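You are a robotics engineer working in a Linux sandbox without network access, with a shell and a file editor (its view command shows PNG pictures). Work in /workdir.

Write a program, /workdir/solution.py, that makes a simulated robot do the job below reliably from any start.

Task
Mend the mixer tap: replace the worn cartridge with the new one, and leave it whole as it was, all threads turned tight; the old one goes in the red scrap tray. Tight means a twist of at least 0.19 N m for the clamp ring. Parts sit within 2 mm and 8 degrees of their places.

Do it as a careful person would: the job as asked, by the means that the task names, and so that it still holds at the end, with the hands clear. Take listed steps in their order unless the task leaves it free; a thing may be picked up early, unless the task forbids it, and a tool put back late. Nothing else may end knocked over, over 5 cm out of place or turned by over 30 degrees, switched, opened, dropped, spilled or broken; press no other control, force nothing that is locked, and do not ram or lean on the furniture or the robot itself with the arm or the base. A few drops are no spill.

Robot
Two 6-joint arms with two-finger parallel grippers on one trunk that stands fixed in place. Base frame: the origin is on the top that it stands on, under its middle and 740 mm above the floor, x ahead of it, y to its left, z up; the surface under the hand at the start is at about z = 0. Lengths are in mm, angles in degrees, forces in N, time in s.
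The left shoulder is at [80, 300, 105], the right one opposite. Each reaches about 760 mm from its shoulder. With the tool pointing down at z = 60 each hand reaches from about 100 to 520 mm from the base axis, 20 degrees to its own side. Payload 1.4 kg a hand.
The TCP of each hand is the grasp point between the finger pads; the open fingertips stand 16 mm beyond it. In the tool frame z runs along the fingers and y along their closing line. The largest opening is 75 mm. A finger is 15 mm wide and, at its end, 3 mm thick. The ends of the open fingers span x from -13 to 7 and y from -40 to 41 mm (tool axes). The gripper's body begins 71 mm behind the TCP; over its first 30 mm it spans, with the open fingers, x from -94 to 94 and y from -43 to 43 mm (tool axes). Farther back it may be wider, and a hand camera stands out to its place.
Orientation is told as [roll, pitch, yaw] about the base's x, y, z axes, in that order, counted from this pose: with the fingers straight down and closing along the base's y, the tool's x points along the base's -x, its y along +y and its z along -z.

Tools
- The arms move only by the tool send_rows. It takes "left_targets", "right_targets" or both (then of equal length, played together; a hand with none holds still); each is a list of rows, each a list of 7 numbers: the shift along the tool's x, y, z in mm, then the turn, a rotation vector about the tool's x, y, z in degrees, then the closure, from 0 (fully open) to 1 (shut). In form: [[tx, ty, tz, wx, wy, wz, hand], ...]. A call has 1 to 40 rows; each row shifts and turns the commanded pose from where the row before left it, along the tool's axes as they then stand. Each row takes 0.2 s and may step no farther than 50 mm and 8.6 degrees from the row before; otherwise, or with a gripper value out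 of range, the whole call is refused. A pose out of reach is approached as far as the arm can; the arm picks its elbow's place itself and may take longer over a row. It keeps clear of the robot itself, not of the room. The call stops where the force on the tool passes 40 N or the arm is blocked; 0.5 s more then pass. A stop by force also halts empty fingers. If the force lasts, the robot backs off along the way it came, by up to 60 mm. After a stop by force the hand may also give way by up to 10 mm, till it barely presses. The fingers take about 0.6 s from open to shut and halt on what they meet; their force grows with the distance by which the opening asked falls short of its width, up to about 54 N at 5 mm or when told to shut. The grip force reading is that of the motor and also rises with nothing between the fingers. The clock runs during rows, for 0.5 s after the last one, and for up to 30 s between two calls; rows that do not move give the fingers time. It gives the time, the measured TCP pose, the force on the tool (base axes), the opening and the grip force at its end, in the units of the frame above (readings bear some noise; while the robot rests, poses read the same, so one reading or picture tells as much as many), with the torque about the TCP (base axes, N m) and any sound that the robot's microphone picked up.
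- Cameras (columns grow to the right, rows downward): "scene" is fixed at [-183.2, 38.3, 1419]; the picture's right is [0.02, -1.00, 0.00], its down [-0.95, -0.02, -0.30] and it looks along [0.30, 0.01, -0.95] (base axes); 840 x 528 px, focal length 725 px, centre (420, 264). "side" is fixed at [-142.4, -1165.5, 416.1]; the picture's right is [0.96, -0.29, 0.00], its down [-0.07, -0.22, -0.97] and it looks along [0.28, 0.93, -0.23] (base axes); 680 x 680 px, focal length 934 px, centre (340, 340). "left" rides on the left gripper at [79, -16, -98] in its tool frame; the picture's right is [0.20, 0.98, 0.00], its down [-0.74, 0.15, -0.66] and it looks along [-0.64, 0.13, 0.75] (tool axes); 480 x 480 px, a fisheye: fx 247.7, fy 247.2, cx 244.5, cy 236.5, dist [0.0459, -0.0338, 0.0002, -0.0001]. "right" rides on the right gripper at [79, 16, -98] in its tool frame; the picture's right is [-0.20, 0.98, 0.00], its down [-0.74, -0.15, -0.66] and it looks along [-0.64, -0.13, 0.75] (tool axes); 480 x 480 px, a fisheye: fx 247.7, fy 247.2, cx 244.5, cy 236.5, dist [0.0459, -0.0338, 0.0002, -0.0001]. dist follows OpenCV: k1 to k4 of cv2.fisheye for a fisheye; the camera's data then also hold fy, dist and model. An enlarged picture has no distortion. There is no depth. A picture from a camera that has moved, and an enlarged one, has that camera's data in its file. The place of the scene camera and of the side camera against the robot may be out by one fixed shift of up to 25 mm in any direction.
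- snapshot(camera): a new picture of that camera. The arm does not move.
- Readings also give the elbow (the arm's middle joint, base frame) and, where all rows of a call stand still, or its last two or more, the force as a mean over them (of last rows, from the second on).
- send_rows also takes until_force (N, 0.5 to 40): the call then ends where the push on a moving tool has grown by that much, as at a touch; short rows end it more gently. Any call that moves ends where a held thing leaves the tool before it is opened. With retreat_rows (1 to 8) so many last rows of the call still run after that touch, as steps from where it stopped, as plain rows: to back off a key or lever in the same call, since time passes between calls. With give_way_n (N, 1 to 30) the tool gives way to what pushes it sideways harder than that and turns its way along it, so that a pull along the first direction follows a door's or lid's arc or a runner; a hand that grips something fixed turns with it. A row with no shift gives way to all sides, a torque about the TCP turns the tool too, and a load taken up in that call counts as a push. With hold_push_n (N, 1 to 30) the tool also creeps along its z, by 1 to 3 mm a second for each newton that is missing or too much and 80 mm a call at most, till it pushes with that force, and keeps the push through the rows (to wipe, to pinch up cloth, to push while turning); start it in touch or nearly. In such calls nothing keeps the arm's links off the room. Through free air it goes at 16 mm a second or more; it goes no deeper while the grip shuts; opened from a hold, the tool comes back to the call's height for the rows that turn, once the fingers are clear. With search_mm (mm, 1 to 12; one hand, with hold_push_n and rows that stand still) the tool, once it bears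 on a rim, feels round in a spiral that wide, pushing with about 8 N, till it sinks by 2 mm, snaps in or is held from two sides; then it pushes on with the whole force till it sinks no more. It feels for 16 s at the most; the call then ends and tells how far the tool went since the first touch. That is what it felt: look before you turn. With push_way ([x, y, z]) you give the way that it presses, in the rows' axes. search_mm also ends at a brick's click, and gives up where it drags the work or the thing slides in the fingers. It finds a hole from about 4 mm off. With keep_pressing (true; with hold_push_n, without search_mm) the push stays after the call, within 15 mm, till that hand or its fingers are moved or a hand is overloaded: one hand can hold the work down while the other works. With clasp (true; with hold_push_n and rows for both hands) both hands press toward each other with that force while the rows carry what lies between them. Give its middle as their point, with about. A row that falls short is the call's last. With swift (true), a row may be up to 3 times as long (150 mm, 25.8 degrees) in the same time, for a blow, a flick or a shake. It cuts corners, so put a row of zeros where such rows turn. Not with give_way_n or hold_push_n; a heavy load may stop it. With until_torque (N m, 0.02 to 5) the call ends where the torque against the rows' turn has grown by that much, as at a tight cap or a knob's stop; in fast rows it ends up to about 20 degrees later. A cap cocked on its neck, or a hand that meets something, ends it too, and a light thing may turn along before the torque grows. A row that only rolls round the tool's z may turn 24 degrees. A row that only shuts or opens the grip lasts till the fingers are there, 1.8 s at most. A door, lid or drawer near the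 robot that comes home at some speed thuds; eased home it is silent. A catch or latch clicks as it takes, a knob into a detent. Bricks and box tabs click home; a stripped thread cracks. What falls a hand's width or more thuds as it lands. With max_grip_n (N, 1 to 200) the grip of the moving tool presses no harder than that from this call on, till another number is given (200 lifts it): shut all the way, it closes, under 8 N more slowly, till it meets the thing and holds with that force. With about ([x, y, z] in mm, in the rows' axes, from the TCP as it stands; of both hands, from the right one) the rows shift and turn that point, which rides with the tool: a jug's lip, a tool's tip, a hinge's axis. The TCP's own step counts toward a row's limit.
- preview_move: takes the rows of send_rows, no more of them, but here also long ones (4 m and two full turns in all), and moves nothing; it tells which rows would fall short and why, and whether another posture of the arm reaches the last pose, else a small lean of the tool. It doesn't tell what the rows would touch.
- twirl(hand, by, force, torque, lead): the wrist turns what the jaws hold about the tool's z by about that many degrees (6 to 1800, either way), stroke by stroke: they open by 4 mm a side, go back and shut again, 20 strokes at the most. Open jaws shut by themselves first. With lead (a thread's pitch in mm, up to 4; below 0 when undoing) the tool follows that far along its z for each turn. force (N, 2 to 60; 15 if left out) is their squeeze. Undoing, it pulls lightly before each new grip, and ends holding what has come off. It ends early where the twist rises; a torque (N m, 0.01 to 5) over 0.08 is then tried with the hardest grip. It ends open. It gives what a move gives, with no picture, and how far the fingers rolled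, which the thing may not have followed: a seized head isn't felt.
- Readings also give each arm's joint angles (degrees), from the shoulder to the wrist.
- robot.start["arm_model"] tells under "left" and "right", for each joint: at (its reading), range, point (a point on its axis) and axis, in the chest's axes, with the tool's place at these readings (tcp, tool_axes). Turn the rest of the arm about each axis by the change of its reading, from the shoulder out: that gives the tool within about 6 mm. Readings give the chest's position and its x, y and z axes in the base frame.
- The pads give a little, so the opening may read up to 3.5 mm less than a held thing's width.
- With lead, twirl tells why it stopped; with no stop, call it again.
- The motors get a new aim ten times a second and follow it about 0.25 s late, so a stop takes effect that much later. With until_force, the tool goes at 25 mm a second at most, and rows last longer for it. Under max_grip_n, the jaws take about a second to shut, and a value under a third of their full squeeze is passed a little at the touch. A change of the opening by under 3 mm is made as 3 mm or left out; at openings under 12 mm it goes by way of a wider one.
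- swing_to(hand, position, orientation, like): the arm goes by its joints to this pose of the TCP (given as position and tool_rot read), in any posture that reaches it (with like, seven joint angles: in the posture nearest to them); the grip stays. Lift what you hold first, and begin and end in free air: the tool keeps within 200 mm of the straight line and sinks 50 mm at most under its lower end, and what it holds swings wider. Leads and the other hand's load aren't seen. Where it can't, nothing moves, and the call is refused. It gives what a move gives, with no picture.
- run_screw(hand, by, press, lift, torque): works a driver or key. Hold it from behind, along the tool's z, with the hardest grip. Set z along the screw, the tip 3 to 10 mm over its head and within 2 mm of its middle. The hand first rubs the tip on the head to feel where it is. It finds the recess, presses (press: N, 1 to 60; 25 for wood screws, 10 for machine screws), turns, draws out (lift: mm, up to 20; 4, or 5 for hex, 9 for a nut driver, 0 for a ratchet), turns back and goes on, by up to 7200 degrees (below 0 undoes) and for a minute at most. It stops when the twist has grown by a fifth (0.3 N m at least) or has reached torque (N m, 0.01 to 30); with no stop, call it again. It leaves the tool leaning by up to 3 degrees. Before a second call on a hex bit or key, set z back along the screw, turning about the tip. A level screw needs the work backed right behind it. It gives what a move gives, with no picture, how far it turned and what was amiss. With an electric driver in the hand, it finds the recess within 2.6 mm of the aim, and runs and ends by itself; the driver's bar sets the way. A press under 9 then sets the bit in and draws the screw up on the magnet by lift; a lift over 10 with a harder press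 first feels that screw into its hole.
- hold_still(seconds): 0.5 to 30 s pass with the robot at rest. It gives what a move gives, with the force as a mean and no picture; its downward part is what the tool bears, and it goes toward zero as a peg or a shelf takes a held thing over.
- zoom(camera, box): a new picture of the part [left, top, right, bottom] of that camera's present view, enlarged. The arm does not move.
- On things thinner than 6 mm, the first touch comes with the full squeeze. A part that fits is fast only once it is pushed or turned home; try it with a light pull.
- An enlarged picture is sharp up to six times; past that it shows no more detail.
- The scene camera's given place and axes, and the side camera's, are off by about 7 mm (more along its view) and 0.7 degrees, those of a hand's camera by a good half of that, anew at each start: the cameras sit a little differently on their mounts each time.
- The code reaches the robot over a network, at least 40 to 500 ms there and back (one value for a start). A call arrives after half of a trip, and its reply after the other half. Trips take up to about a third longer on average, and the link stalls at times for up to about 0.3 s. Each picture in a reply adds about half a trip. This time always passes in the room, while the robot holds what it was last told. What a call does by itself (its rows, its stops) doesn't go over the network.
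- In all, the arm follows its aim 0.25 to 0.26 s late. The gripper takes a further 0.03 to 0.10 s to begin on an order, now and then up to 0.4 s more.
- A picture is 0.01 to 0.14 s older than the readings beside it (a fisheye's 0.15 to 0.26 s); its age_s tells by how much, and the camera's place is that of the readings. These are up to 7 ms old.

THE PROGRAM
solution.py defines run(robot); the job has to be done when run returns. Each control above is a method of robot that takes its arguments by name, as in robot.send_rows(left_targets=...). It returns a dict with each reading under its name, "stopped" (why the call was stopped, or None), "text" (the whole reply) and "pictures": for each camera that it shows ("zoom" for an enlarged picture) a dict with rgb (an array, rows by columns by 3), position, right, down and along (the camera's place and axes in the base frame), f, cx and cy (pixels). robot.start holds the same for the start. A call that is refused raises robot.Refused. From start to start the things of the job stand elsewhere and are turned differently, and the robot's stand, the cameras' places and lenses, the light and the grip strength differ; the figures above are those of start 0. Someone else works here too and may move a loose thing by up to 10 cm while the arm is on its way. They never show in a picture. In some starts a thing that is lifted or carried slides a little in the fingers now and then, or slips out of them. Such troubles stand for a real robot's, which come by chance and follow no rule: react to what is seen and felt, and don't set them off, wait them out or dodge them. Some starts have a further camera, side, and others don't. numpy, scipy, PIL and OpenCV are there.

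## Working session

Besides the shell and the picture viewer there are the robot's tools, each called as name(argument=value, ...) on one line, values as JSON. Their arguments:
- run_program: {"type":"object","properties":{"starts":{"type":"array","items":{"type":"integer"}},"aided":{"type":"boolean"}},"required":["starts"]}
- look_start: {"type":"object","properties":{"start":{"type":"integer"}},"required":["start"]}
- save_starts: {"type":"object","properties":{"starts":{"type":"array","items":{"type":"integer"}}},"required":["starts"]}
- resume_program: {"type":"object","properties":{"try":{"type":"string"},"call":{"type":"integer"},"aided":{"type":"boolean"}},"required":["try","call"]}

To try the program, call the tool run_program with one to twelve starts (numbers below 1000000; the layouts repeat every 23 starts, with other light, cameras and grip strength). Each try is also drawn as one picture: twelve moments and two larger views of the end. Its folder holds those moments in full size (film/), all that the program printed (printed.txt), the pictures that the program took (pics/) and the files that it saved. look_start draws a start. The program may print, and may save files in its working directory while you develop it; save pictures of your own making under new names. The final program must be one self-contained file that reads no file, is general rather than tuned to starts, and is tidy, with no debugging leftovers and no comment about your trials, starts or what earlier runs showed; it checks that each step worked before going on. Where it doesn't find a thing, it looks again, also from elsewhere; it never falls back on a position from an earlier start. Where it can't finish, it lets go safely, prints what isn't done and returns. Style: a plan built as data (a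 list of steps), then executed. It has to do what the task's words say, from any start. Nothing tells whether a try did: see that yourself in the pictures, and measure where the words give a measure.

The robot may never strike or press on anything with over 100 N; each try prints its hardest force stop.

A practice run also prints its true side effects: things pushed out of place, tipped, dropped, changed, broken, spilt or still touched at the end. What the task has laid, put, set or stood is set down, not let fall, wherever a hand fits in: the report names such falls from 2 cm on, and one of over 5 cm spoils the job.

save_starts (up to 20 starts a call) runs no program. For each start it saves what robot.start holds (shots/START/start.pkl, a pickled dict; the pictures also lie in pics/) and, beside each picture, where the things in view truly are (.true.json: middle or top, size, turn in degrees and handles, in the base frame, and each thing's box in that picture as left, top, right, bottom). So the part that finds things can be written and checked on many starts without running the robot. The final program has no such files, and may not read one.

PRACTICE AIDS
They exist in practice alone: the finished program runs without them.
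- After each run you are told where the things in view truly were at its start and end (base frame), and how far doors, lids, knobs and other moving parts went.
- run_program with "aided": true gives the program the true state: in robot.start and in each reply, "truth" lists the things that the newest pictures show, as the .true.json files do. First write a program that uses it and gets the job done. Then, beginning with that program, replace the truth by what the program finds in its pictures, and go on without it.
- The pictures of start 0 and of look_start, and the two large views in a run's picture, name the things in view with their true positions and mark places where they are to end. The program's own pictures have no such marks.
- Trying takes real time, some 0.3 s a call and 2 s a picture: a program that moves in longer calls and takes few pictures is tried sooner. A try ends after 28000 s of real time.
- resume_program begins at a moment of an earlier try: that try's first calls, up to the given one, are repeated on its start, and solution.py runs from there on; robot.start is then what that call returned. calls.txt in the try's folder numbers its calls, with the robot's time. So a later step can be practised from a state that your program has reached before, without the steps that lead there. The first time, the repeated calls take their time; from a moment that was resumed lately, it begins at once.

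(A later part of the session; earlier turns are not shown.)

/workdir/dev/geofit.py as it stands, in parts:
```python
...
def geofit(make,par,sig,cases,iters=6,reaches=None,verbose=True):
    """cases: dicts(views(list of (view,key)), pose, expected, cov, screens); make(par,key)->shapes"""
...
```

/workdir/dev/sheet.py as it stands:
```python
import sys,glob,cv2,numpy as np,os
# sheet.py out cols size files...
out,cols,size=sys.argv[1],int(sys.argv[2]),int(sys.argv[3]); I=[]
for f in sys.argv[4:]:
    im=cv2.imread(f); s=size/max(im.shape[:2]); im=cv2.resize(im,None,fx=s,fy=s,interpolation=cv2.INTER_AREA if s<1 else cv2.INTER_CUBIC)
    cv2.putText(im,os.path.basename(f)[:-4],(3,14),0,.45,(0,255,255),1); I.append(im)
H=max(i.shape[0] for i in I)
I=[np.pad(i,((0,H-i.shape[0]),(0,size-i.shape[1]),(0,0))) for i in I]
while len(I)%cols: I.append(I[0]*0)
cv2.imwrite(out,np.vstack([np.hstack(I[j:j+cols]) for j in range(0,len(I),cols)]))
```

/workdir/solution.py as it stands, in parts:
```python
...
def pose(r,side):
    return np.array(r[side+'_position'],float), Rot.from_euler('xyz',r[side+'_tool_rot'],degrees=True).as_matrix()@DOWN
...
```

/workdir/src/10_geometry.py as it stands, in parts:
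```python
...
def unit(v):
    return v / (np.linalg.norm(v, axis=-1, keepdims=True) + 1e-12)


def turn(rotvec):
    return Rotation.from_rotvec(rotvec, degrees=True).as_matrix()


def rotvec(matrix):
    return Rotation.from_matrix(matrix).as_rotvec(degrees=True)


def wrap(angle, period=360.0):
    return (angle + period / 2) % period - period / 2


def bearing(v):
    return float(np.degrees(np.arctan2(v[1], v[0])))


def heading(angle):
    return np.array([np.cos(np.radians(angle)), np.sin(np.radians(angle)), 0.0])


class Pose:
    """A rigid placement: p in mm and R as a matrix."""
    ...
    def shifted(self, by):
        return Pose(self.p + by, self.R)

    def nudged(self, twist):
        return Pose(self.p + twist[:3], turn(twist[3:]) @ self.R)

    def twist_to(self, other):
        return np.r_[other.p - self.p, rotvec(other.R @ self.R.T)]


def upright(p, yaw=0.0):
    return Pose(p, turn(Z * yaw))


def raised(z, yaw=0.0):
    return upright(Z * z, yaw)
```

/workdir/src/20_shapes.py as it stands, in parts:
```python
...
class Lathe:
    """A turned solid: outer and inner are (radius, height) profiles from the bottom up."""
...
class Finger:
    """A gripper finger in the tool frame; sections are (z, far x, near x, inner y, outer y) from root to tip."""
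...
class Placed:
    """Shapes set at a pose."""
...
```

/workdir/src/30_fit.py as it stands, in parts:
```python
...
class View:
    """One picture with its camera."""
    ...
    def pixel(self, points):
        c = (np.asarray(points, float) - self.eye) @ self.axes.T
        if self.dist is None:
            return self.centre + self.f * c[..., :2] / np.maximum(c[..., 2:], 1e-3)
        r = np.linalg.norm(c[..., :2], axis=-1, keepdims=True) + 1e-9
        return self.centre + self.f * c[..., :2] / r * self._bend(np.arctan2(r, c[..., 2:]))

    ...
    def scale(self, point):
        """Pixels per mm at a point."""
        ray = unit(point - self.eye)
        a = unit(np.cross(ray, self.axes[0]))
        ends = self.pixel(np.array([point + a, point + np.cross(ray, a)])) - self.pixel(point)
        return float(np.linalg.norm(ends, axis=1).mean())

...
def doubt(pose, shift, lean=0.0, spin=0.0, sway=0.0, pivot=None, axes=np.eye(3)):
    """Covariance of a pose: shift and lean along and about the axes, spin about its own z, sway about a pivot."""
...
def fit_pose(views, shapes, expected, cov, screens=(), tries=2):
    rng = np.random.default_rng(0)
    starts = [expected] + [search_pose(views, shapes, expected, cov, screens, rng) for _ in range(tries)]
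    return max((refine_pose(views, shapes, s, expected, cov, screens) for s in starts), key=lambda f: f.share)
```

View /workdir/v/a.png

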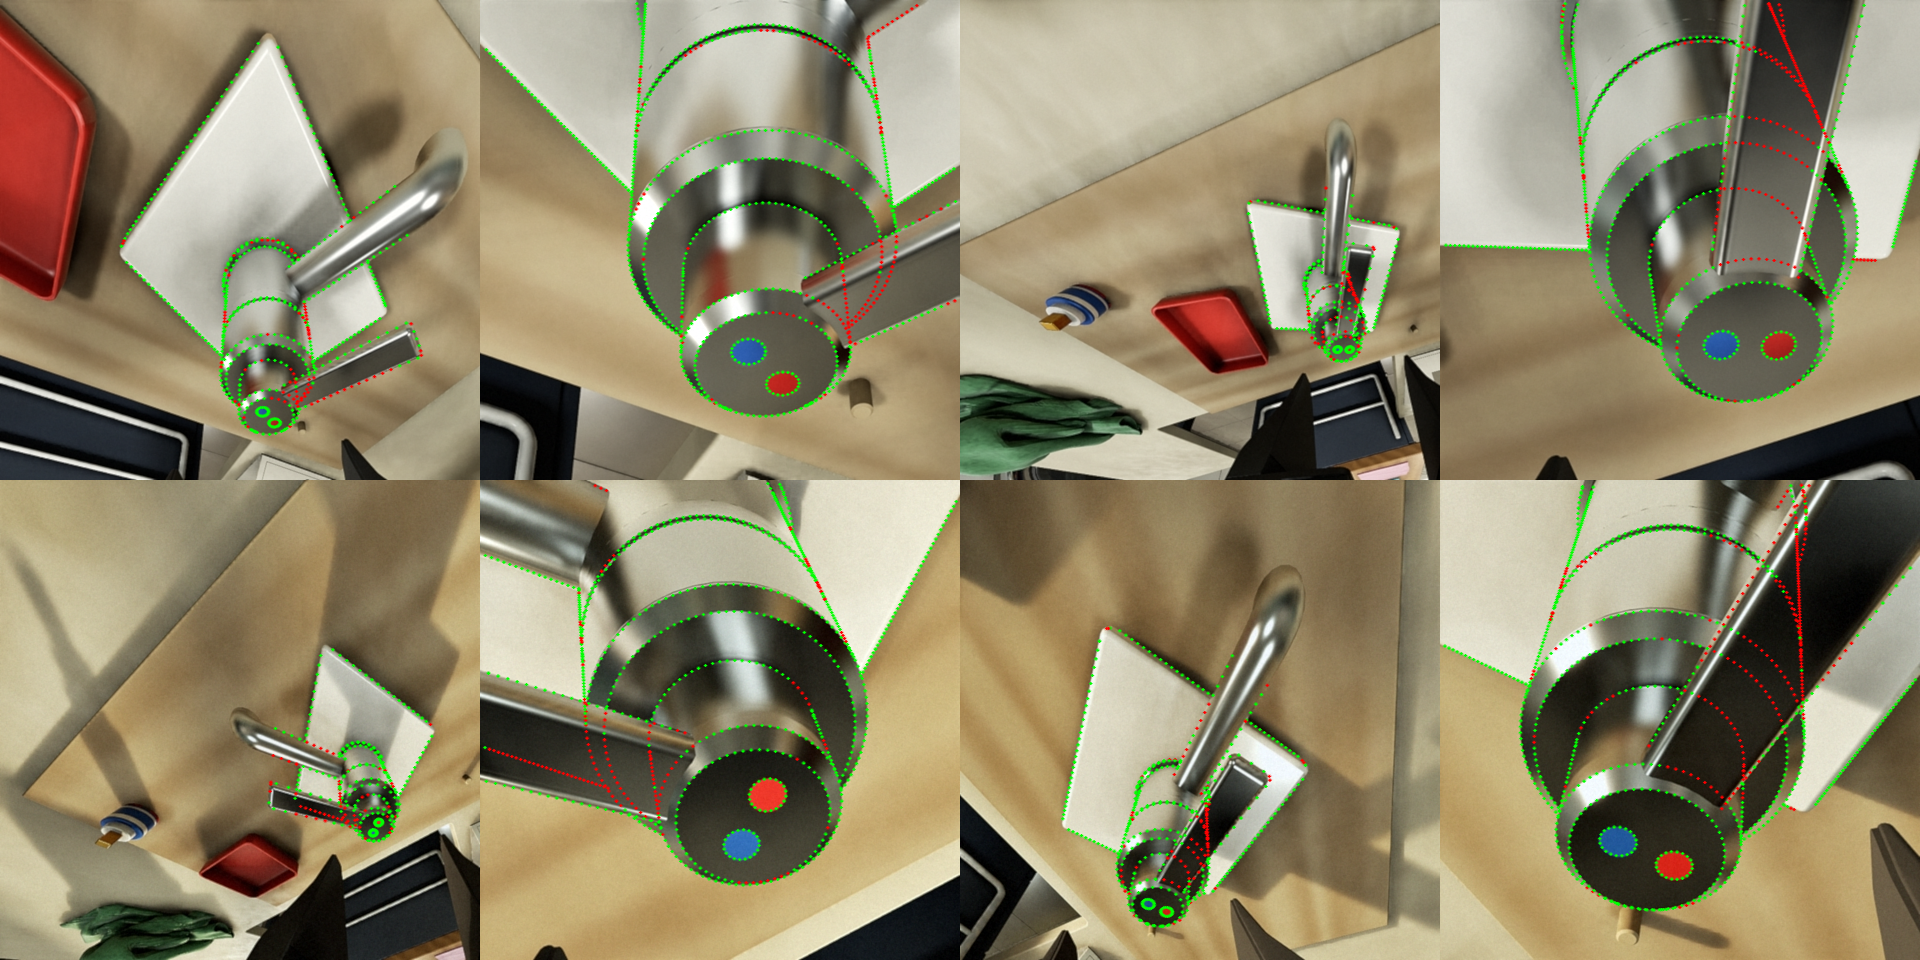

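```bash
cd /workdir
cat > src/25_parts.py <<'EOF'
# ---------------------------------------------------------------- the parts (mm; z up from each part's foot)
# The tap's x runs along its spout, the lever's along its blade, the cartridge's toward its notch.

def dot(y):
    return Lathe([(2.95, -0.01), (2.95, 0)], plain=[(2.95, -0.01)], at=Pose((0, y, 24.2)))


BODY = [Box((123.8, 150, 24.3), raised(12.15), 4.5, creases=False),
        Lathe([(28, 24.3), (28, 26.5), (25.5, 29), (25.5, 86.2), (24.5, 87.5)], plain=[(24.5, 87.5)]),
        rod((20, 0, 51.8), (85, 0, 63.5), 10.1)]
DOME = [Lathe([(25.5, 0), (25.5, 30), (22.5, 33)], inner=[(23, 0), (23, 30), (12, 30.01), (12, 33)],
              plain=[(23, 0), (23, 30)])]
LEVER = [Lathe([(15, 0), (15, 21.5), (12.5, 24.15)]),
         Box((60, 14, 5), Pose((39.6, 0, 23.5), turn(Y * -8)), 1.0, creases=False), dot(5), dot(-5)]
CARTRIDGE = [Lathe([(14, 0), (14, 4.5), (14.5, 4.51), (14.5, 33), (13.3, 34), (10, 34.01), (10, 41), (9, 42)],
                   lines=[(14.5, 6.5), (14.5, 9.5), (14.5, 23.7), (14.5, 29.7)], plain=[(14, 4.5)]),
             Box((9, 9, 20), raised(50), 0.7)]
FINGER = [(-71, -50, 5.5, 1.8, 35), (-30, -48.1, 5.3, 1.8, 15.7), (-10.1, -31, 5.1, 0.95, 7.6), (16.6, -8.1, 5.1, -0.15, 2.7)]


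def fingers(width):
    return [Finger(FINGER, side, width) for side in (1, -1)]


EOF
cat > src/40_arm.py <<'EOF'
# ---------------------------------------------------------------- one arm

DOWN = np.diag([-1.0, 1.0, -1.0])
FULL_OPENING = 75.0


def attitude(azimuth, tilt):
    """The tool with its closing line level and its fingers tilted from straight down toward the azimuth."""
    return turn(Z * azimuth) @ turn(Y * -tilt) @ DOWN


class Kinematics:
    JOINTS = [0, 1, 3, 4, 5, 6]

    def __init__(self, start, side):
        model = start["arm_model"][side]
        chest = Pose(start["chest position"], np.array(start["chest axes"]).T)
        self.rest, self.limits, points, axes = (np.array(model[k])[self.JOINTS] for k in ("at", "range", "point", "axis"))
        self.points, self.axes = chest(points), unit(axes @ chest.R.T)
        self.tool = chest * Pose(model["tcp"], Rotation.from_matrix(np.array(model["tool_axes"]).T).as_matrix())
        self.foot = self.points[0] * (1, 1, 0)

    def chain(self, q):
        """The tool's pose, and each joint's place and axis."""
        link, points, axes = Pose(), [], []
        for point, axis, R in zip(self.points, self.axes, turn(self.axes * (q - self.rest)[:, None])):
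            points.append(link(point))
            axes.append(link.R @ axis)
            link = link * Pose(point - R @ point, R)
        return link * self.tool, np.array(points), np.array(axes)

    def solve(self, pose):
        """Joint angles for a pose, and how many degrees they keep from their ends (below 0: out of reach)."""
        azimuth = bearing(pose.p - self.foot)
        spin = wrap(bearing(pose.R[:, 1]) - 90 - azimuth)
        q = np.array([azimuth * self.axes[0, 2], 0, 105, 60, 90, spin * np.sign(self.axes[5, 2])])
        for _ in range(40):
            tool, points, axes = self.chain(q)
            miss = tool.twist_to(pose)
            if np.abs(miss).max() < 0.02:
                return q, float(np.minimum(q - self.limits[:, 0], self.limits[:, 1] - q).min())
            rate = np.r_[np.cross(axes, tool.p - points).T * np.pi / 180, axes.T]
            step = np.linalg.solve(rate.T @ rate + 1e-3 * np.eye(6), rate.T @ miss)
            q = q + step * min(1.0, 25 / np.abs(step).max())
        return q, -90.0


class Arm:
    """Moves one hand and takes its pictures, allowing for the errors of its readings and its camera."""
    SHAKE = (4.0, -3.2, 2.5, -1.9, 1.3, -0.8, 0.4, 0.0)

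    def __init__(self, robot, side):
        self.robot, self.side, self.reply = robot, side, robot.start
        self.joints = Kinematics(robot.start, side)
        self.closure = 0.0
        self.bias = np.eye(3)
        self.mount = Pose()
        self.lens = robot.start["pictures"][side]
        self.lens_pose = self.read

    def reading(self, name):
        return np.array(self.reply[f"{self.side}_{name}"], float)

    @property
    def read(self):
        R = Rotation.from_euler("xyz", self.reading("tool_rot"), degrees=True).as_matrix()
        return Pose(self.reading("position"), R @ DOWN)

    @property
    def width(self):
        return float(self.reading("grip_width"))

    def azimuth(self, point):
        return bearing(point - self.joints.foot)

    def error_at(self, point):
        plane = turn(Z * self.azimuth(point))
        return plane @ self.bias @ plane.T

    @property
    def tool(self):
        read = self.read
        return Pose(read.p, self.error_at(read.p) @ read.R)

    def as_read(self, pose):
        return Pose(pose.p, self.error_at(pose.p).T @ pose.R)

    def correct(self, R):
        """The tool has turned out to stand turned by R from what was believed."""
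        plane = turn(Z * self.azimuth(self.read.p))
        self.bias = plane.T @ R @ plane @ self.bias

    def margin(self, pose):
        return self.joints.solve(self.as_read(pose))[1]

    def call(self, name, **arguments):
        self.reply = getattr(self.robot, name)(**arguments)
        return self.reply["stopped"]

    def play(self, poses, **options):
        """Run through poses, given as readings and counted from the first."""
        steps = [a.inv * b for a, b in zip(poses, poses[1:])]
        rows = [[float(v) for v in (*s.p, *rotvec(s.R), self.closure)] for s in steps]
        for first in range(0, len(rows), 40):
            if self.call("send_rows", **{f"{self.side}_targets": rows[first:first + 40]}, **options):
                break
        return self.reply["stopped"]

    def shaken(self, pose, size=1.0):
        """A dying shake about a pose, which frees the joints from their friction."""
        way = turn(Z * self.azimuth(pose.p)) @ np.array([1.0, 0.5, 0.6])
        return [pose.nudged(np.r_[way, 0, 0, 0.15] * a * size) for a in self.SHAKE]

    def line(self, goal, pace=20.0, shake=1.0, **options):
        """Go straight to a pose."""
        start = self.read
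        twist = start.twist_to(self.as_read(goal))
        n = int(max(1, np.ceil(np.linalg.norm(twist[:3]) / pace), np.ceil(np.linalg.norm(twist[3:]) / 5)))
        poses = [start.nudged(twist * k / n) for k in range(n + 1)]
        return self.play(poses + (self.shaken(poses[-1], shake) if shake else []), **options)

    def shift(self, by, **options):
        return self.line(self.tool.shifted(by), **options)

    def swing(self, goal):
        """Go to a pose by the joints, starting and stopping gently."""
        start = self.read
        (a, _), (b, _) = self.joints.solve(start), self.joints.solve(self.as_read(goal))
        twist = np.abs(start.twist_to(self.as_read(goal)))
        n = int(np.ceil(max(3, np.linalg.norm(twist[:3]) / 22, np.abs(b - a).sum() / 6)))
        ease = (1 - np.cos(np.linspace(0, np.pi, n + 1))) / 2
        poses = [self.joints.chain(a + (b - a) * (0.7 * e + 0.3 * k / n))[0] for k, e in enumerate(ease)]
        return self.play(poses + self.shaken(poses[-1]))

    def grip(self, opening, force=200.0):
        self.closure = float(np.clip(1 - opening / FULL_OPENING, 0, 1))
        self.play([Pose()] * 4, max_grip_n=force)

    def view_of(self, picture, read):
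        """A picture taken at a reading, with its camera put where it is believed to be now."""
        fix = self.tool * self.mount.inv * read.inv
        axes = {k: fix.R @ picture[k] for k in ("right", "down", "along")}
        return View({**picture, **axes, "position": fix(picture["position"])})

    def snapshot(self):
        return self.view_of(self.robot.snapshot(camera=self.side)["pictures"][self.side], self.read)

    def zoom(self, centre, radius):
        """An enlarged picture of a ball."""
        lens = self.view_of(self.lens, self.lens_pose)
        box = frame(lens, centre, radius, 30)
        return self.view_of(self.robot.zoom(camera=self.side, box=box)["pictures"]["zoom"], self.read)

    def fingers(self):
        return Placed(fingers(self.width), self.tool)


def frame(view, centre, radius, least):
    """The box in a view around a ball."""
    half = np.clip(radius * view.scale(centre), least, view.size.min() / 2 - 1)
    middle = np.clip(view.pixel(centre), half, view.size - half)
    return [int(v) for v in (*(middle - half), *(middle + half))]


EOF
cat > dev/xbase.py <<'EOF'
import pickle
LOG=[]; OUT=open('log.txt','w')
np.set_printoptions(precision=1,suppress=True,linewidth=200)
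def say(*a): print(*a,file=OUT,flush=True)
def truth(r): return {t['name']:t for t in r['truth']}
def show(a,tag=''):
    r=a.reply; say(tag,'t',r['clock'],a.read.p,'F',a.reading('wrist_force'),'T',r[a.side+'_wrist_torque'],'w',a.width,a.reading('grasp_force'),'|',r['stopped'] or '', [l for l in r['text'].split('\n') if not l.startswith(('left_','right_','chest','clock')) and 'allow a turn' not in l])
def strip(v):
    import copy; v=copy.copy(v); v.smooth=None; v._gaps=None; return v.__dict__
def keep(tag,views,**kw):
    LOG.append(dict(tag=tag,views=[strip(v) for v in views],**{k:((v.p,v.R) if isinstance(v,Pose) else v) for k,v in kw.items()})); pickle.dump(LOG,open('log.pkl','wb'))
def calibrate(a):
    v=a.zoom(a.tool((0,0,0)),62); T=a.tool
    f=fit_pose([v],fingers(a.width),T,doubt(T,4,sway=.35,pivot=v.eye),tries=3)
    a.mount=a.mount*T.inv*f.pose; say('mount',a.mount.p,'%.2f'%f.share)
class Tap: pass
def see_tap(a,tap,shapes,top,wide=False,screens=(),tag='tap'):
    vs=[a.snapshot()]; scr=[a.fingers(),*screens]
    cov=doubt(tap.pose,8,spin=2,sway=3,pivot=a.tool.p) if wide else doubt(tap.pose,2.5,sway=.8,pivot=a.tool.p)
    f=fit_pose(vs,shapes,tap.pose,cov,scr)
    vs.append(a.zoom(f.pose((0,0,top)),42))
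    f=fit_pose(vs,shapes,f.pose,doubt(f.pose,1.5,sway=.5,pivot=a.tool.p),scr,tries=1)
    keep(tag,vs,pose=f.pose,tool=a.tool,width=a.width)
    R=turn(Z*tap.yaw)@f.pose.R.T; p=a.tool.p
    a.correct(R); tap.pose=Pose(p+R@(f.pose.p-p),R@f.pose.R)
    say(tag,'share %.2f'%f.share,np.round(f.shares,2),tap.pose.p,'corr',rotvec(R),'bias',rotvec(a.bias))
    return f
def grasp(point,az,tilt,pinch=(-4,0,10)):
    R=attitude(az,tilt); return Pose(point-R@np.array(pinch,float),R)
def tr(a,*names):
    T=truth(a.robot.snapshot(camera='scene')); say({n:(T[n]['centre'],T[n]['yaw'],T[n]['tilt']) for n in T if any(k in n for k in names)})
EOF
cat > dev/e4.py <<'EOF'
def run(robot):
    T=truth(robot.start); d=T['dome cover']; tap=Tap(); tap.yaw=d['yaw']-90; tap.pose=upright([*d['centre'][:2],8],tap.yaw)
    a=Arm(robot,'right'); az=a.azimuth(tap.pose.p)
    calibrate(a)
    a.swing(Pose([330,-290,215],attitude(0,25))); show(a)
    laz=tap.yaw+180+np.clip(wrap(az-tap.yaw-180),-12,12)
    full=[*BODY,Placed(DOME,raised(88)),Placed(LEVER,raised(122))]
    a.swing(grasp(tap.pose((0,0,180)),laz,20)); show(a)
    see_tap(a,tap,full,130,True)
    for k in range(2):
        a.line(grasp(tap.pose((0,0,162)),laz,20)); show(a)
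        see_tap(a,tap,full,130)
    a.line(grasp(tap.pose((0,0,133.5)),laz,20),pace=10); show(a)
    see_tap(a,tap,full,130); say('err',a.tool.twist_to(grasp(tap.pose((0,0,133.5)),laz,20)))
    a.grip(0); show(a,'gripped')
    see_tap(a,tap,full,130)
    for k in range(6):
        p=a.read; a.play([p,p.shifted(Z*3),p.shifted(Z*6)]); show(a,'pull')
    tr(a,'lever','body')
    a.zoom(a.tool((0,0,10)),50)
    spot=tap.pose.p+heading(az+90)*130
    say(spot)
    a.swing(grasp(spot+Z*170,laz,20)); a.line(grasp(spot+Z*30,laz,20)); show(a)
    a.shift(-Z*30,pace=3,shake=0,until_force=5); show(a,'down')
    a.zoom(a.tool((0,0,10)),70)
    a.grip(60); show(a); a.shift(Z*40); a.zoom(spot+Z*12,70); tr(a,'lever','body')
    a.shift(Z*130)
    a.swing(grasp(tap.pose((0,0,160)),az,20)); show(a)
    see_tap(a,tap,[*BODY,Placed(DOME,raised(88))],120,tag='nolever')
EOF
cat > dev/x.sh <<'EOF'
cat /workdir/src/[1-4]*.py /workdir/dev/xbase.py "$@" > /workdir/solution.py
EOF
sh dev/x.sh dev/e4.py
```

```text
(no output)
```

run_program(starts=[21], aided=true)

```text
start 21: the program ran to its end; ended at 60 s after 37 calls; force stops 0; side effects: none; picture: runs/008_start21/film.png
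truly, at the start (base frame, mm): mixer tap body middle [269.0, -124.0, 58.0], turned -76.0 degrees; new cartridge middle [265.0, -301.0, 38.0], turned -18.0 degrees; dome cover middle [296.0, -117.0, 113.0], turned -76.0 degrees; tap lever middle [269.0, -124.0, 146.0], turned -76.0 degrees; scrap top [362.0, -341.0, 12.0], turned -89.0 degrees; red scrap tray middle [362.0, -341.0, 22.0], turned -89.0 degrees; mixer tap board middle [319.0, -147.0, 12.0], turned -89.0 degrees; mixer tap leaflet middle [656.0, 213.0, 133.0], turned -94.0 degrees; green t-shirt middle [361.0, -652.0, 32.0], its own corners (two of the hem, then the upper outer ends) [[365.0, -731.0, 1.0], [357.0, -659.0, 1.0], [459.0, -603.0, 1.0], [284.0, -707.0, 1.0]], the middle of its top edge [383.0, -568.0, 5.0], 20% lying open
truly, at the end (base frame, mm): mixer tap body middle [269.0, -124.0, 58.0], turned -76.0 degrees; new cartridge middle [265.0, -301.0, 38.0], turned -18.0 degrees; clamp ring middle [296.0, -117.0, 111.0], turned -76.0 degrees; dome cover middle [296.0, -117.0, 113.0], turned -76.0 degrees; tap lever middle [195.0, -19.0, 23.0], turned -76.0 degrees; worn cartridge middle [296.0, -117.0, 116.0], turned -76.0 degrees; scrap top [362.0, -341.0, 12.0], turned -89.0 degrees; mixer tap board middle [319.0, -147.0, 12.0], turned -89.0 degrees; mixer tap leaflet middle [656.0, 213.0, 133.0], turned -94.0 degrees; red scrap tray middle [362.0, -341.0, 22.0], turned -89.0 degrees
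```

```bash
cd /workdir; cat runs/008_start21/log.txt; python3 dev/sheet.py v/a.png 4 420 $(ls runs/008_start21/pics/*zoom.png | tail -8)
```

```text
mount [-8.1  0.9 -2.1] 0.93
 t 5.3 [ 329.5 -289.5  214.4] F [ 1.9 -0.3  0.6] T [0.01, 0.03, 0.03] w 74.9 0.0 |  []
 t 9.8 [ 291.6 -120.3  195.4] F [ 0.5 -0.8 -0.8] T [0.03, -0.03, 0.0] w 74.9 0.1 |  []
tap share 0.87 [0.9 0.9 0.3 0.9 0.9] [ 297.9 -113.1    9. ] corr [-0.7  0.2 -5.2] bias [-0.5  0.6 -5.2]
 t 14.0 [ 292.3 -117.8  178.1] F [-0.1  0.7  0.8] T [-0.04, 0.0, -0.01] w 74.9 0.0 |  []
tap share 0.89 [0.9 0.8 0.4 0.9 0.9] [ 297.8 -112.1    9.2] corr [-0.2  0.  -0.5] bias [-0.6  0.7 -5.6]
 t 18.0 [ 290.6 -115.9  178.8] F [-1.   0.   0.1] T [-0.03, 0.03, -0.02] w 74.9 0.1 |  []
tap share 0.87 [0.8 0.8 0.4 0.9 0.9] [ 297.8 -112.2    9.5] corr [-0.   0.1 -0. ] bias [-0.5  0.8 -5.7]
 t 22.2 [ 291.5 -114.9  150.5] F [0.2 0.2 0.3] T [-0.02, 0.01, -0.01] w 74.9 0.0 |  []
tap share 0.88 [0.9 0.9 0.6 0.9 0.9] [ 298.2 -112.1    9.3] corr [-0.  -0.   0.1] bias [-0.6  0.8 -5.5]
err [ 0.3 -0.4  0.3  0.3 -0.3 -0.3]
gripped t 25.3 [ 291.6 -114.4  151.5] F [ 0.8 -0.8  0.1] T [0.11, 0.06, 0.02] w 28.8 60.3 |  []
tap share 0.84 [0.9 0.9 0.6 0.9 0.8] [ 297.7 -111.8    9.3] corr [ 0.1  0.  -0.1] bias [-0.5  0.8 -5.6]
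pull t 27.8 [ 291.8 -114.7  151.7] F [-0.5 -0.1 -6.3] T [0.03, -0.01, 0.0] w 28.8 59.9 |  []
pull t 28.9 [ 291.7 -114.6  151.9] F [ 0.1 -0.9 -9.4] T [0.28, -0.02, -0.02] w 28.8 59.7 |  []
pull t 29.9 [ 291.7 -115.   163.4] F [-0.5 -0.1 -0.8] T [0.01, -0.06, -0.03] w 28.8 60.1 |  ['heard: pop']
pull t 31.0 [ 291.5 -115.7  169.9] F [-1.6 -0.1 -2.9] T [0.01, -0.04, -0.02] w 28.8 60.0 |  []
pull t 32.1 [ 291.  -116.2  176.4] F [ 0.2  0.3 -2.2] T [0.01, -0.04, 0.03] w 28.8 60.3 |  []
pull t 33.1 [ 290.5 -116.3  184.4] F [ 0.  -0.4 -1.3] T [0.04, -0.05, 0.02] w 28.8 60.2 |  []
{'mixer tap body': ([269.0, -124.0, 58.0], -76.0, 0), 'tap lever': ([267.0, -125.0, 178.0], -76.0, 1)}
[217.9  -9.1   9.3]
 t 42.4 [212.  -11.4  49.1] F [ 0.5  0.9 -0.5] T [-0.02, 0.01, 0.01] w 28.8 60.3 |  []
down t 45.0 [213.9  -9.1  30.5] F [1.1 0.  0. ] T [-0.01, 0.01, 0.01] w 28.8 60.2 | stopped in row 10 (right hand): the force on the tool changed by as much as was asked; the commanded pose now lies on the row's line, as far along as the tool got ["stopped in row 10 (right hand): the force on the tool changed by as much as was asked; the commanded pose now lies on the row's line, as far along as the tool got"]
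 t 46.7 [214.4  -9.4  30.5] F [-0.1 -0.3  0.6] T [0.02, 0.04, -0.01] w 59.8 0.1 |  []
{'mixer tap body': ([269.0, -124.0, 58.0], -76.0, 0), 'tap lever': ([195.0, -19.0, 23.0], -76.0, 0)}
 t 59.5 [ 292.8 -117.   177.8] F [ 0.7  0.5 -0.5] T [0.0, 0.01, 0.0] w 59.8 0.0 |  []
nolever share 0.82 [1.  0.9 0.4 0.8] [ 299.2 -112.2    9.3] corr [-0.2  0.4  0.4] bias [-0.4  1.2 -5.2]
```

View /workdir/v/a.png

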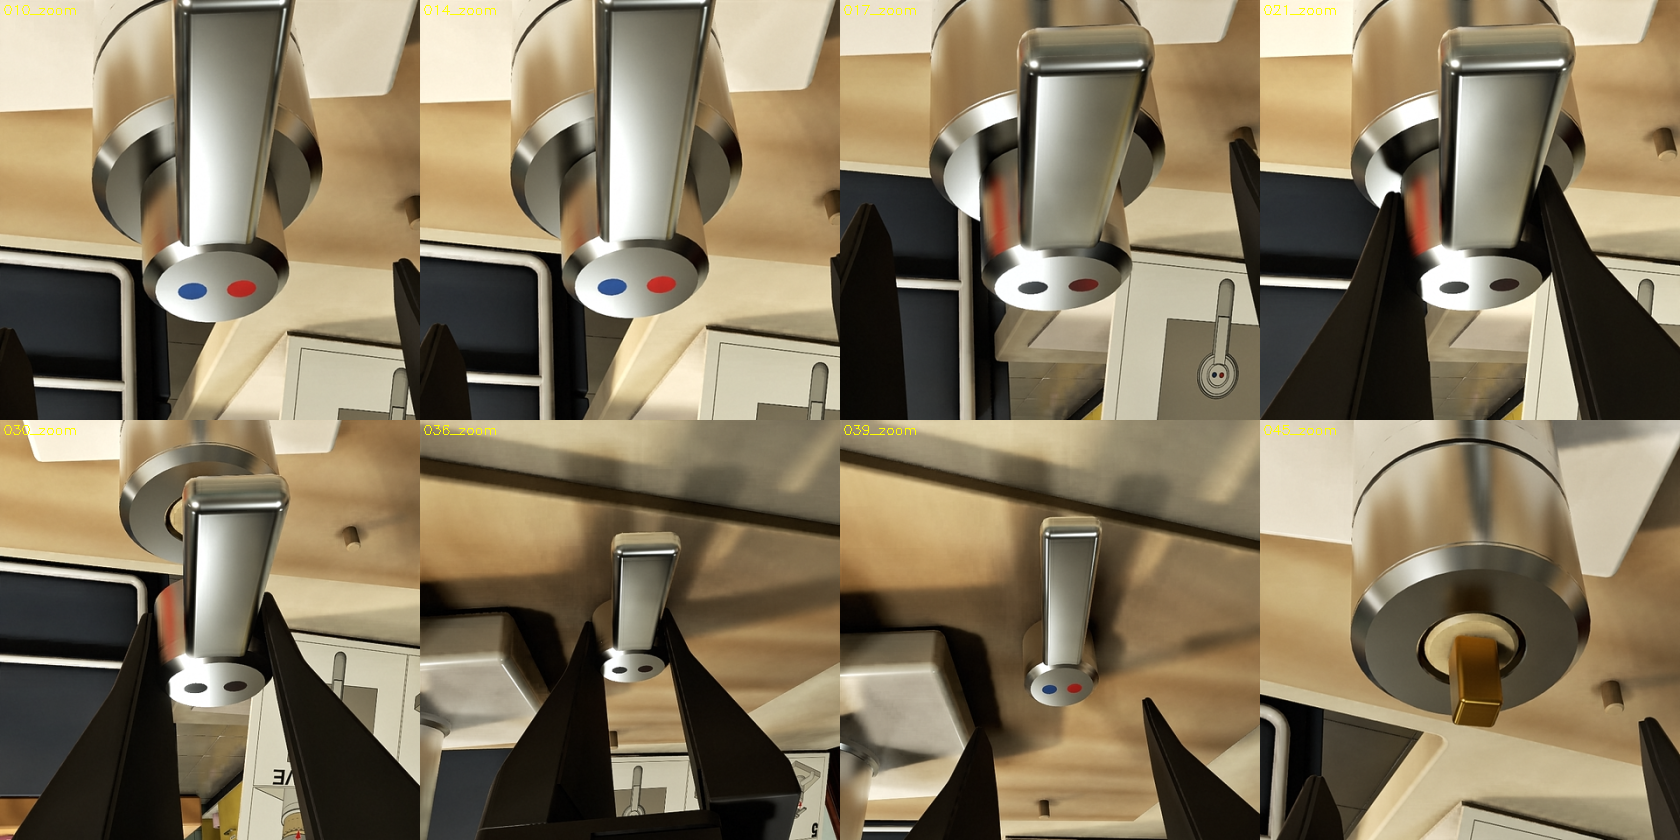

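```bash
cd /workdir; cat > dev/e5.py <<'EOF'
def approach(a,tap,shapes,z,az,tilt,top,pinch=(-4,0,10),over=28,tag='tap'):
    g=lambda dz: grasp(tap.pose((0,0,z+dz)),az,tilt,pinch)
    a.swing(g(over)); see_tap(a,tap,shapes,top,tag=tag)
    a.line(g(over)); a.line(g(0),pace=10); see_tap(a,tap,shapes,top,tag=tag); say('err',a.tool.twist_to(g(0)))
    a.line(g(0))
def pull(a,n):
    for k in range(n):
        p=a.read; a.play([p,p.shifted(Z*4),p.shifted(Z*8)]); show(a,'pull')
def park(a,spot,az,h,w,tag):
    keep(tag+'_held',[a.zoom(a.tool((0,0,10)),45)],tool=a.tool,width=a.width)
    a.swing(grasp(spot+Z*175,az,20)); a.line(grasp(spot+Z*(h+15),az,20))
    a.shift(-Z*30,pace=3,shake=0,until_force=5); show(a,'down')
    a.grip(w); a.shift(Z*45); keep(tag+'_parked',[a.zoom(spot+Z*15,45)],tool=a.tool,width=a.width,spot=spot); a.shift(Z*(130-h))
def run(robot):
    T=truth(robot.start); d=T['dome cover']; tap=Tap(); tap.yaw=d['yaw']-90; tap.pose=upright([*d['centre'][:2],8],tap.yaw)
    a=Arm(robot,'right'); az=a.azimuth(tap.pose.p)
    calibrate(a)
    a.swing(Pose([330,-290,215],attitude(0,25)))
    laz=tap.yaw+180+np.clip(wrap(az-tap.yaw-180),-12,12)
    full=[*BODY,Placed(DOME,raised(88)),Placed(LEVER,raised(122))]
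    a.swing(grasp(tap.pose((0,0,180)),laz,20))
    see_tap(a,tap,full,130,True)
    approach(a,tap,full,133.5,laz,20,130)
    a.grip(0); pull(a,5)
    S=[tap.pose.p+heading(az+90)*130, tap.pose.p+heading(az+45)*140, tap.pose.p+heading(az-90)*125]
    park(a,S[0],laz,11.5,60,'lever'); a.grip(75)
    approach(a,tap,full[:4],102,az,20,115,over=50,tag='dome')
    a.grip(0); show(a,'dome gripped'); pull(a,8)
    park(a,S[1],az,14,75,'dome')
    for dz,t in ((170,20),(150,10)):
        a.swing(grasp(tap.pose((0,0,dz)),az,t)); see_tap(a,tap,BODY,110,tag='ring')
    tr(a,'ring','dome')
    approach(a,tap,BODY,108,az,0,110,pinch=(0,0,0),over=35,tag='ring')
    for k in range(3):
        a.call('twirl',hand='right',by=-360,force=30,lead=-1.5); show(a,'twirl')
        tr(a,'ring'); keep('tw',[a.zoom(tap.pose((0,0,108)),45)],tool=a.tool,width=a.width,pose=tap.pose)
        if a.width<45: break
EOF
sh dev/x.sh dev/e5.py
```

```text
(no output)
```

run_program(starts=[21], aided=true)

```text
start 21: the program ran to its end; ended at 194 s after 74 calls; force stops 0; side effects: none; picture: runs/009_start21/film.png
truly, at the start (base frame, mm): mixer tap body middle [269.0, -124.0, 58.0], turned -76.0 degrees; new cartridge middle [265.0, -301.0, 38.0], turned -18.0 degrees; dome cover middle [296.0, -117.0, 113.0], turned -76.0 degrees; tap lever middle [269.0, -124.0, 146.0], turned -76.0 degrees; scrap top [362.0, -341.0, 12.0], turned -89.0 degrees; red scrap tray middle [362.0, -341.0, 22.0], turned -89.0 degrees; mixer tap board middle [319.0, -147.0, 12.0], turned -89.0 degrees; mixer tap leaflet middle [656.0, 213.0, 133.0], turned -94.0 degrees; green t-shirt middle [361.0, -652.0, 32.0], its own corners (two of the hem, then the upper outer ends) [[365.0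, -731.0, 1.0], [357.0, -659.0, 1.0], [459.0, -603.0, 1.0], [284.0, -707.0, 1.0]], the middle of its top edge [383.0, -568.0, 5.0], 20% lying open
truly, at the end (base frame, mm): mixer tap body middle [270.0, -128.0, 58.0], turned -68.0 degrees; new cartridge middle [265.0, -301.0, 38.0], turned -18.0 degrees; clamp ring middle [295.0, -118.0, 111.0], turned -60.0 degrees; dome cover middle [315.0, 21.0, 25.0], turned -76.0 degrees; tap lever middle [194.0, -20.0, 23.0], turned -76.0 degrees; worn cartridge middle [295.0, -118.0, 116.0], turned -68.0 degrees; scrap top [362.0, -341.0, 12.0], turned -89.0 degrees; mixer tap board middle [319.0, -147.0, 12.0], turned -89.0 degrees; mixer tap leaflet middle [656.0, 213.0, 133.0], turned -94.0 degrees; red scrap tray middle [362.0, -341.0, 22.0], turned -89.0 degrees
```

```bash
cd /workdir; d=$(ls -d runs/*/ | tail -1); grep -v "^tap" $d/log.txt | sed 's/the commanded pose now.*//' | cut -c1-420| tail -n +8; python3 dev/sheet.py v/a.png 4 420 $(ls $d/pics/*zoom.png | tail -12)
```

```text
down t 43.3 [212.3 -10.1  30.6] F [-0.5  0.  -0.7] T [-0.01, -0.01, -0.02] w 28.8 60.0 | stopped in row 9 (right hand): the force on the tool changed by as much as was asked; 
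dome share 0.83 [1.  0.9 0.6 0.8] [ 299.1 -112.1    9.2] corr [-0.1  0.4  0.2] bias [-0.4  1.2 -5.2]
dome share 0.84 [0.9 0.9 0.8 0.8] [ 298.9 -111.7    9.4] corr [0.  0.1 0.1] bias [-0.4  1.2 -5.1]
err [-0.1  0.2  0.8 -0.1 -0.1 -0.1]
dome gripped t 70.9 [ 293.5 -114.6  120. ] F [ 0.9  0.  -0.5] T [-0.06, 0.0, 0.0] w 49.9 59.8 |  []
pull t 72.1 [ 293.5 -114.5  120.2] F [-2.1 -1.2 -8.4] T [0.07, -0.42, 0.0] w 49.9 59.9 |  []
pull t 73.1 [ 292.6 -115.1  131.5] F [-0.4 -1.2 -0.8] T [0.03, -0.02, 0.01] w 49.9 59.6 |  ['heard: pop']
pull t 74.2 [ 292.8 -115.2  139.6] F [-0.9 -0.3 -0.6] T [0.0, -0.01, 0.04] w 49.9 60.4 |  []
pull t 75.3 [ 293.1 -115.1  148.7] F [-0.1 -0.8 -1.6] T [0.05, -0.01, 0.03] w 49.9 59.9 |  []
pull t 76.4 [ 293.9 -115.3  157.2] F [-0.6  0.3 -2.1] T [0.04, 0.0, 0.01] w 49.9 60.2 |  []
pull t 77.4 [ 293.4 -115.6  165.6] F [-1.3 -0.2 -1.2] T [0.02, -0.01, 0.01] w 49.9 60.0 |  []
pull t 78.5 [ 293.5 -115.3  175.2] F [-1.5 -0.9 -0.7] T [0.05, -0.01, 0.0] w 49.9 60.3 |  []
pull t 79.6 [ 293.9 -115.8  183.2] F [-1.  -1.2 -1.5] T [0.02, -0.01, 0.03] w 49.9 59.8 |  []
down t 92.1 [311.4  23.5  32.7] F [1.4 0.9 0.7] T [-0.02, 0.03, -0.01] w 49.9 59.8 | stopped in row 9 (right hand): the force on the tool changed by as much as was asked; 
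ring share 0.80 [0.9 0.7 0.5] [ 299.1 -111.9    9.1] corr [-0.  -0.1 -0.2] bias [-0.5  1.1 -5.4]
ring share 0.80 [0.9 0.8 0.5] [ 298.7 -112.7    7.9] corr [-0.7 -0.5  0.2] bias [-1.4  1.1 -5.2]
{'clamp ring': ([296.0, -117.0, 111.0], -76.0, 0), 'dome cover': ([315.0, 21.0, 25.0], -76.0, 0)}
ring share 0.75 [0.7 0.8 0.5] [ 297.7 -113.7    6.6] corr [-0.8 -0.6  0.2] bias [-2.4  1.  -5. ]
ring share 0.79 [0.9 0.8 0.5] [ 297.4 -112.8    6.8] corr [-0.1  0.   0.1] bias [-2.5  1.1 -4.9]
err [ 0.5  0.7  2.   0.2 -0.4 -0.2]
twirl t 163.7 [ 295.8 -108.9  110. ] F [-0.6 -1.5 -0.7] T [-0.02, 0.03, 0.05] w 74.9 0.1 | it turns too hard, or the strokes slip, at about 1.41 N m ['fingers rolled: -12.0', 'strokes: 2', 'stopped: it turns too hard, or the strokes slip, at about 1.41 N m']
{'clamp ring': ([295.0, -118.0, 111.0], -60.0, 0)}
twirl t 193.0 [282.5 -78.5 109.1] F [-0.2  1.4  0.8] T [-0.02, 0.03, 0.01] w 0.0 45.6 | the grip shut on nothing ['fingers rolled: -29.0', 'strokes: 2', 'stopped: the grip shut on nothing']
{'clamp ring': ([295.0, -118.0, 111.0], -60.0, 0)}
```

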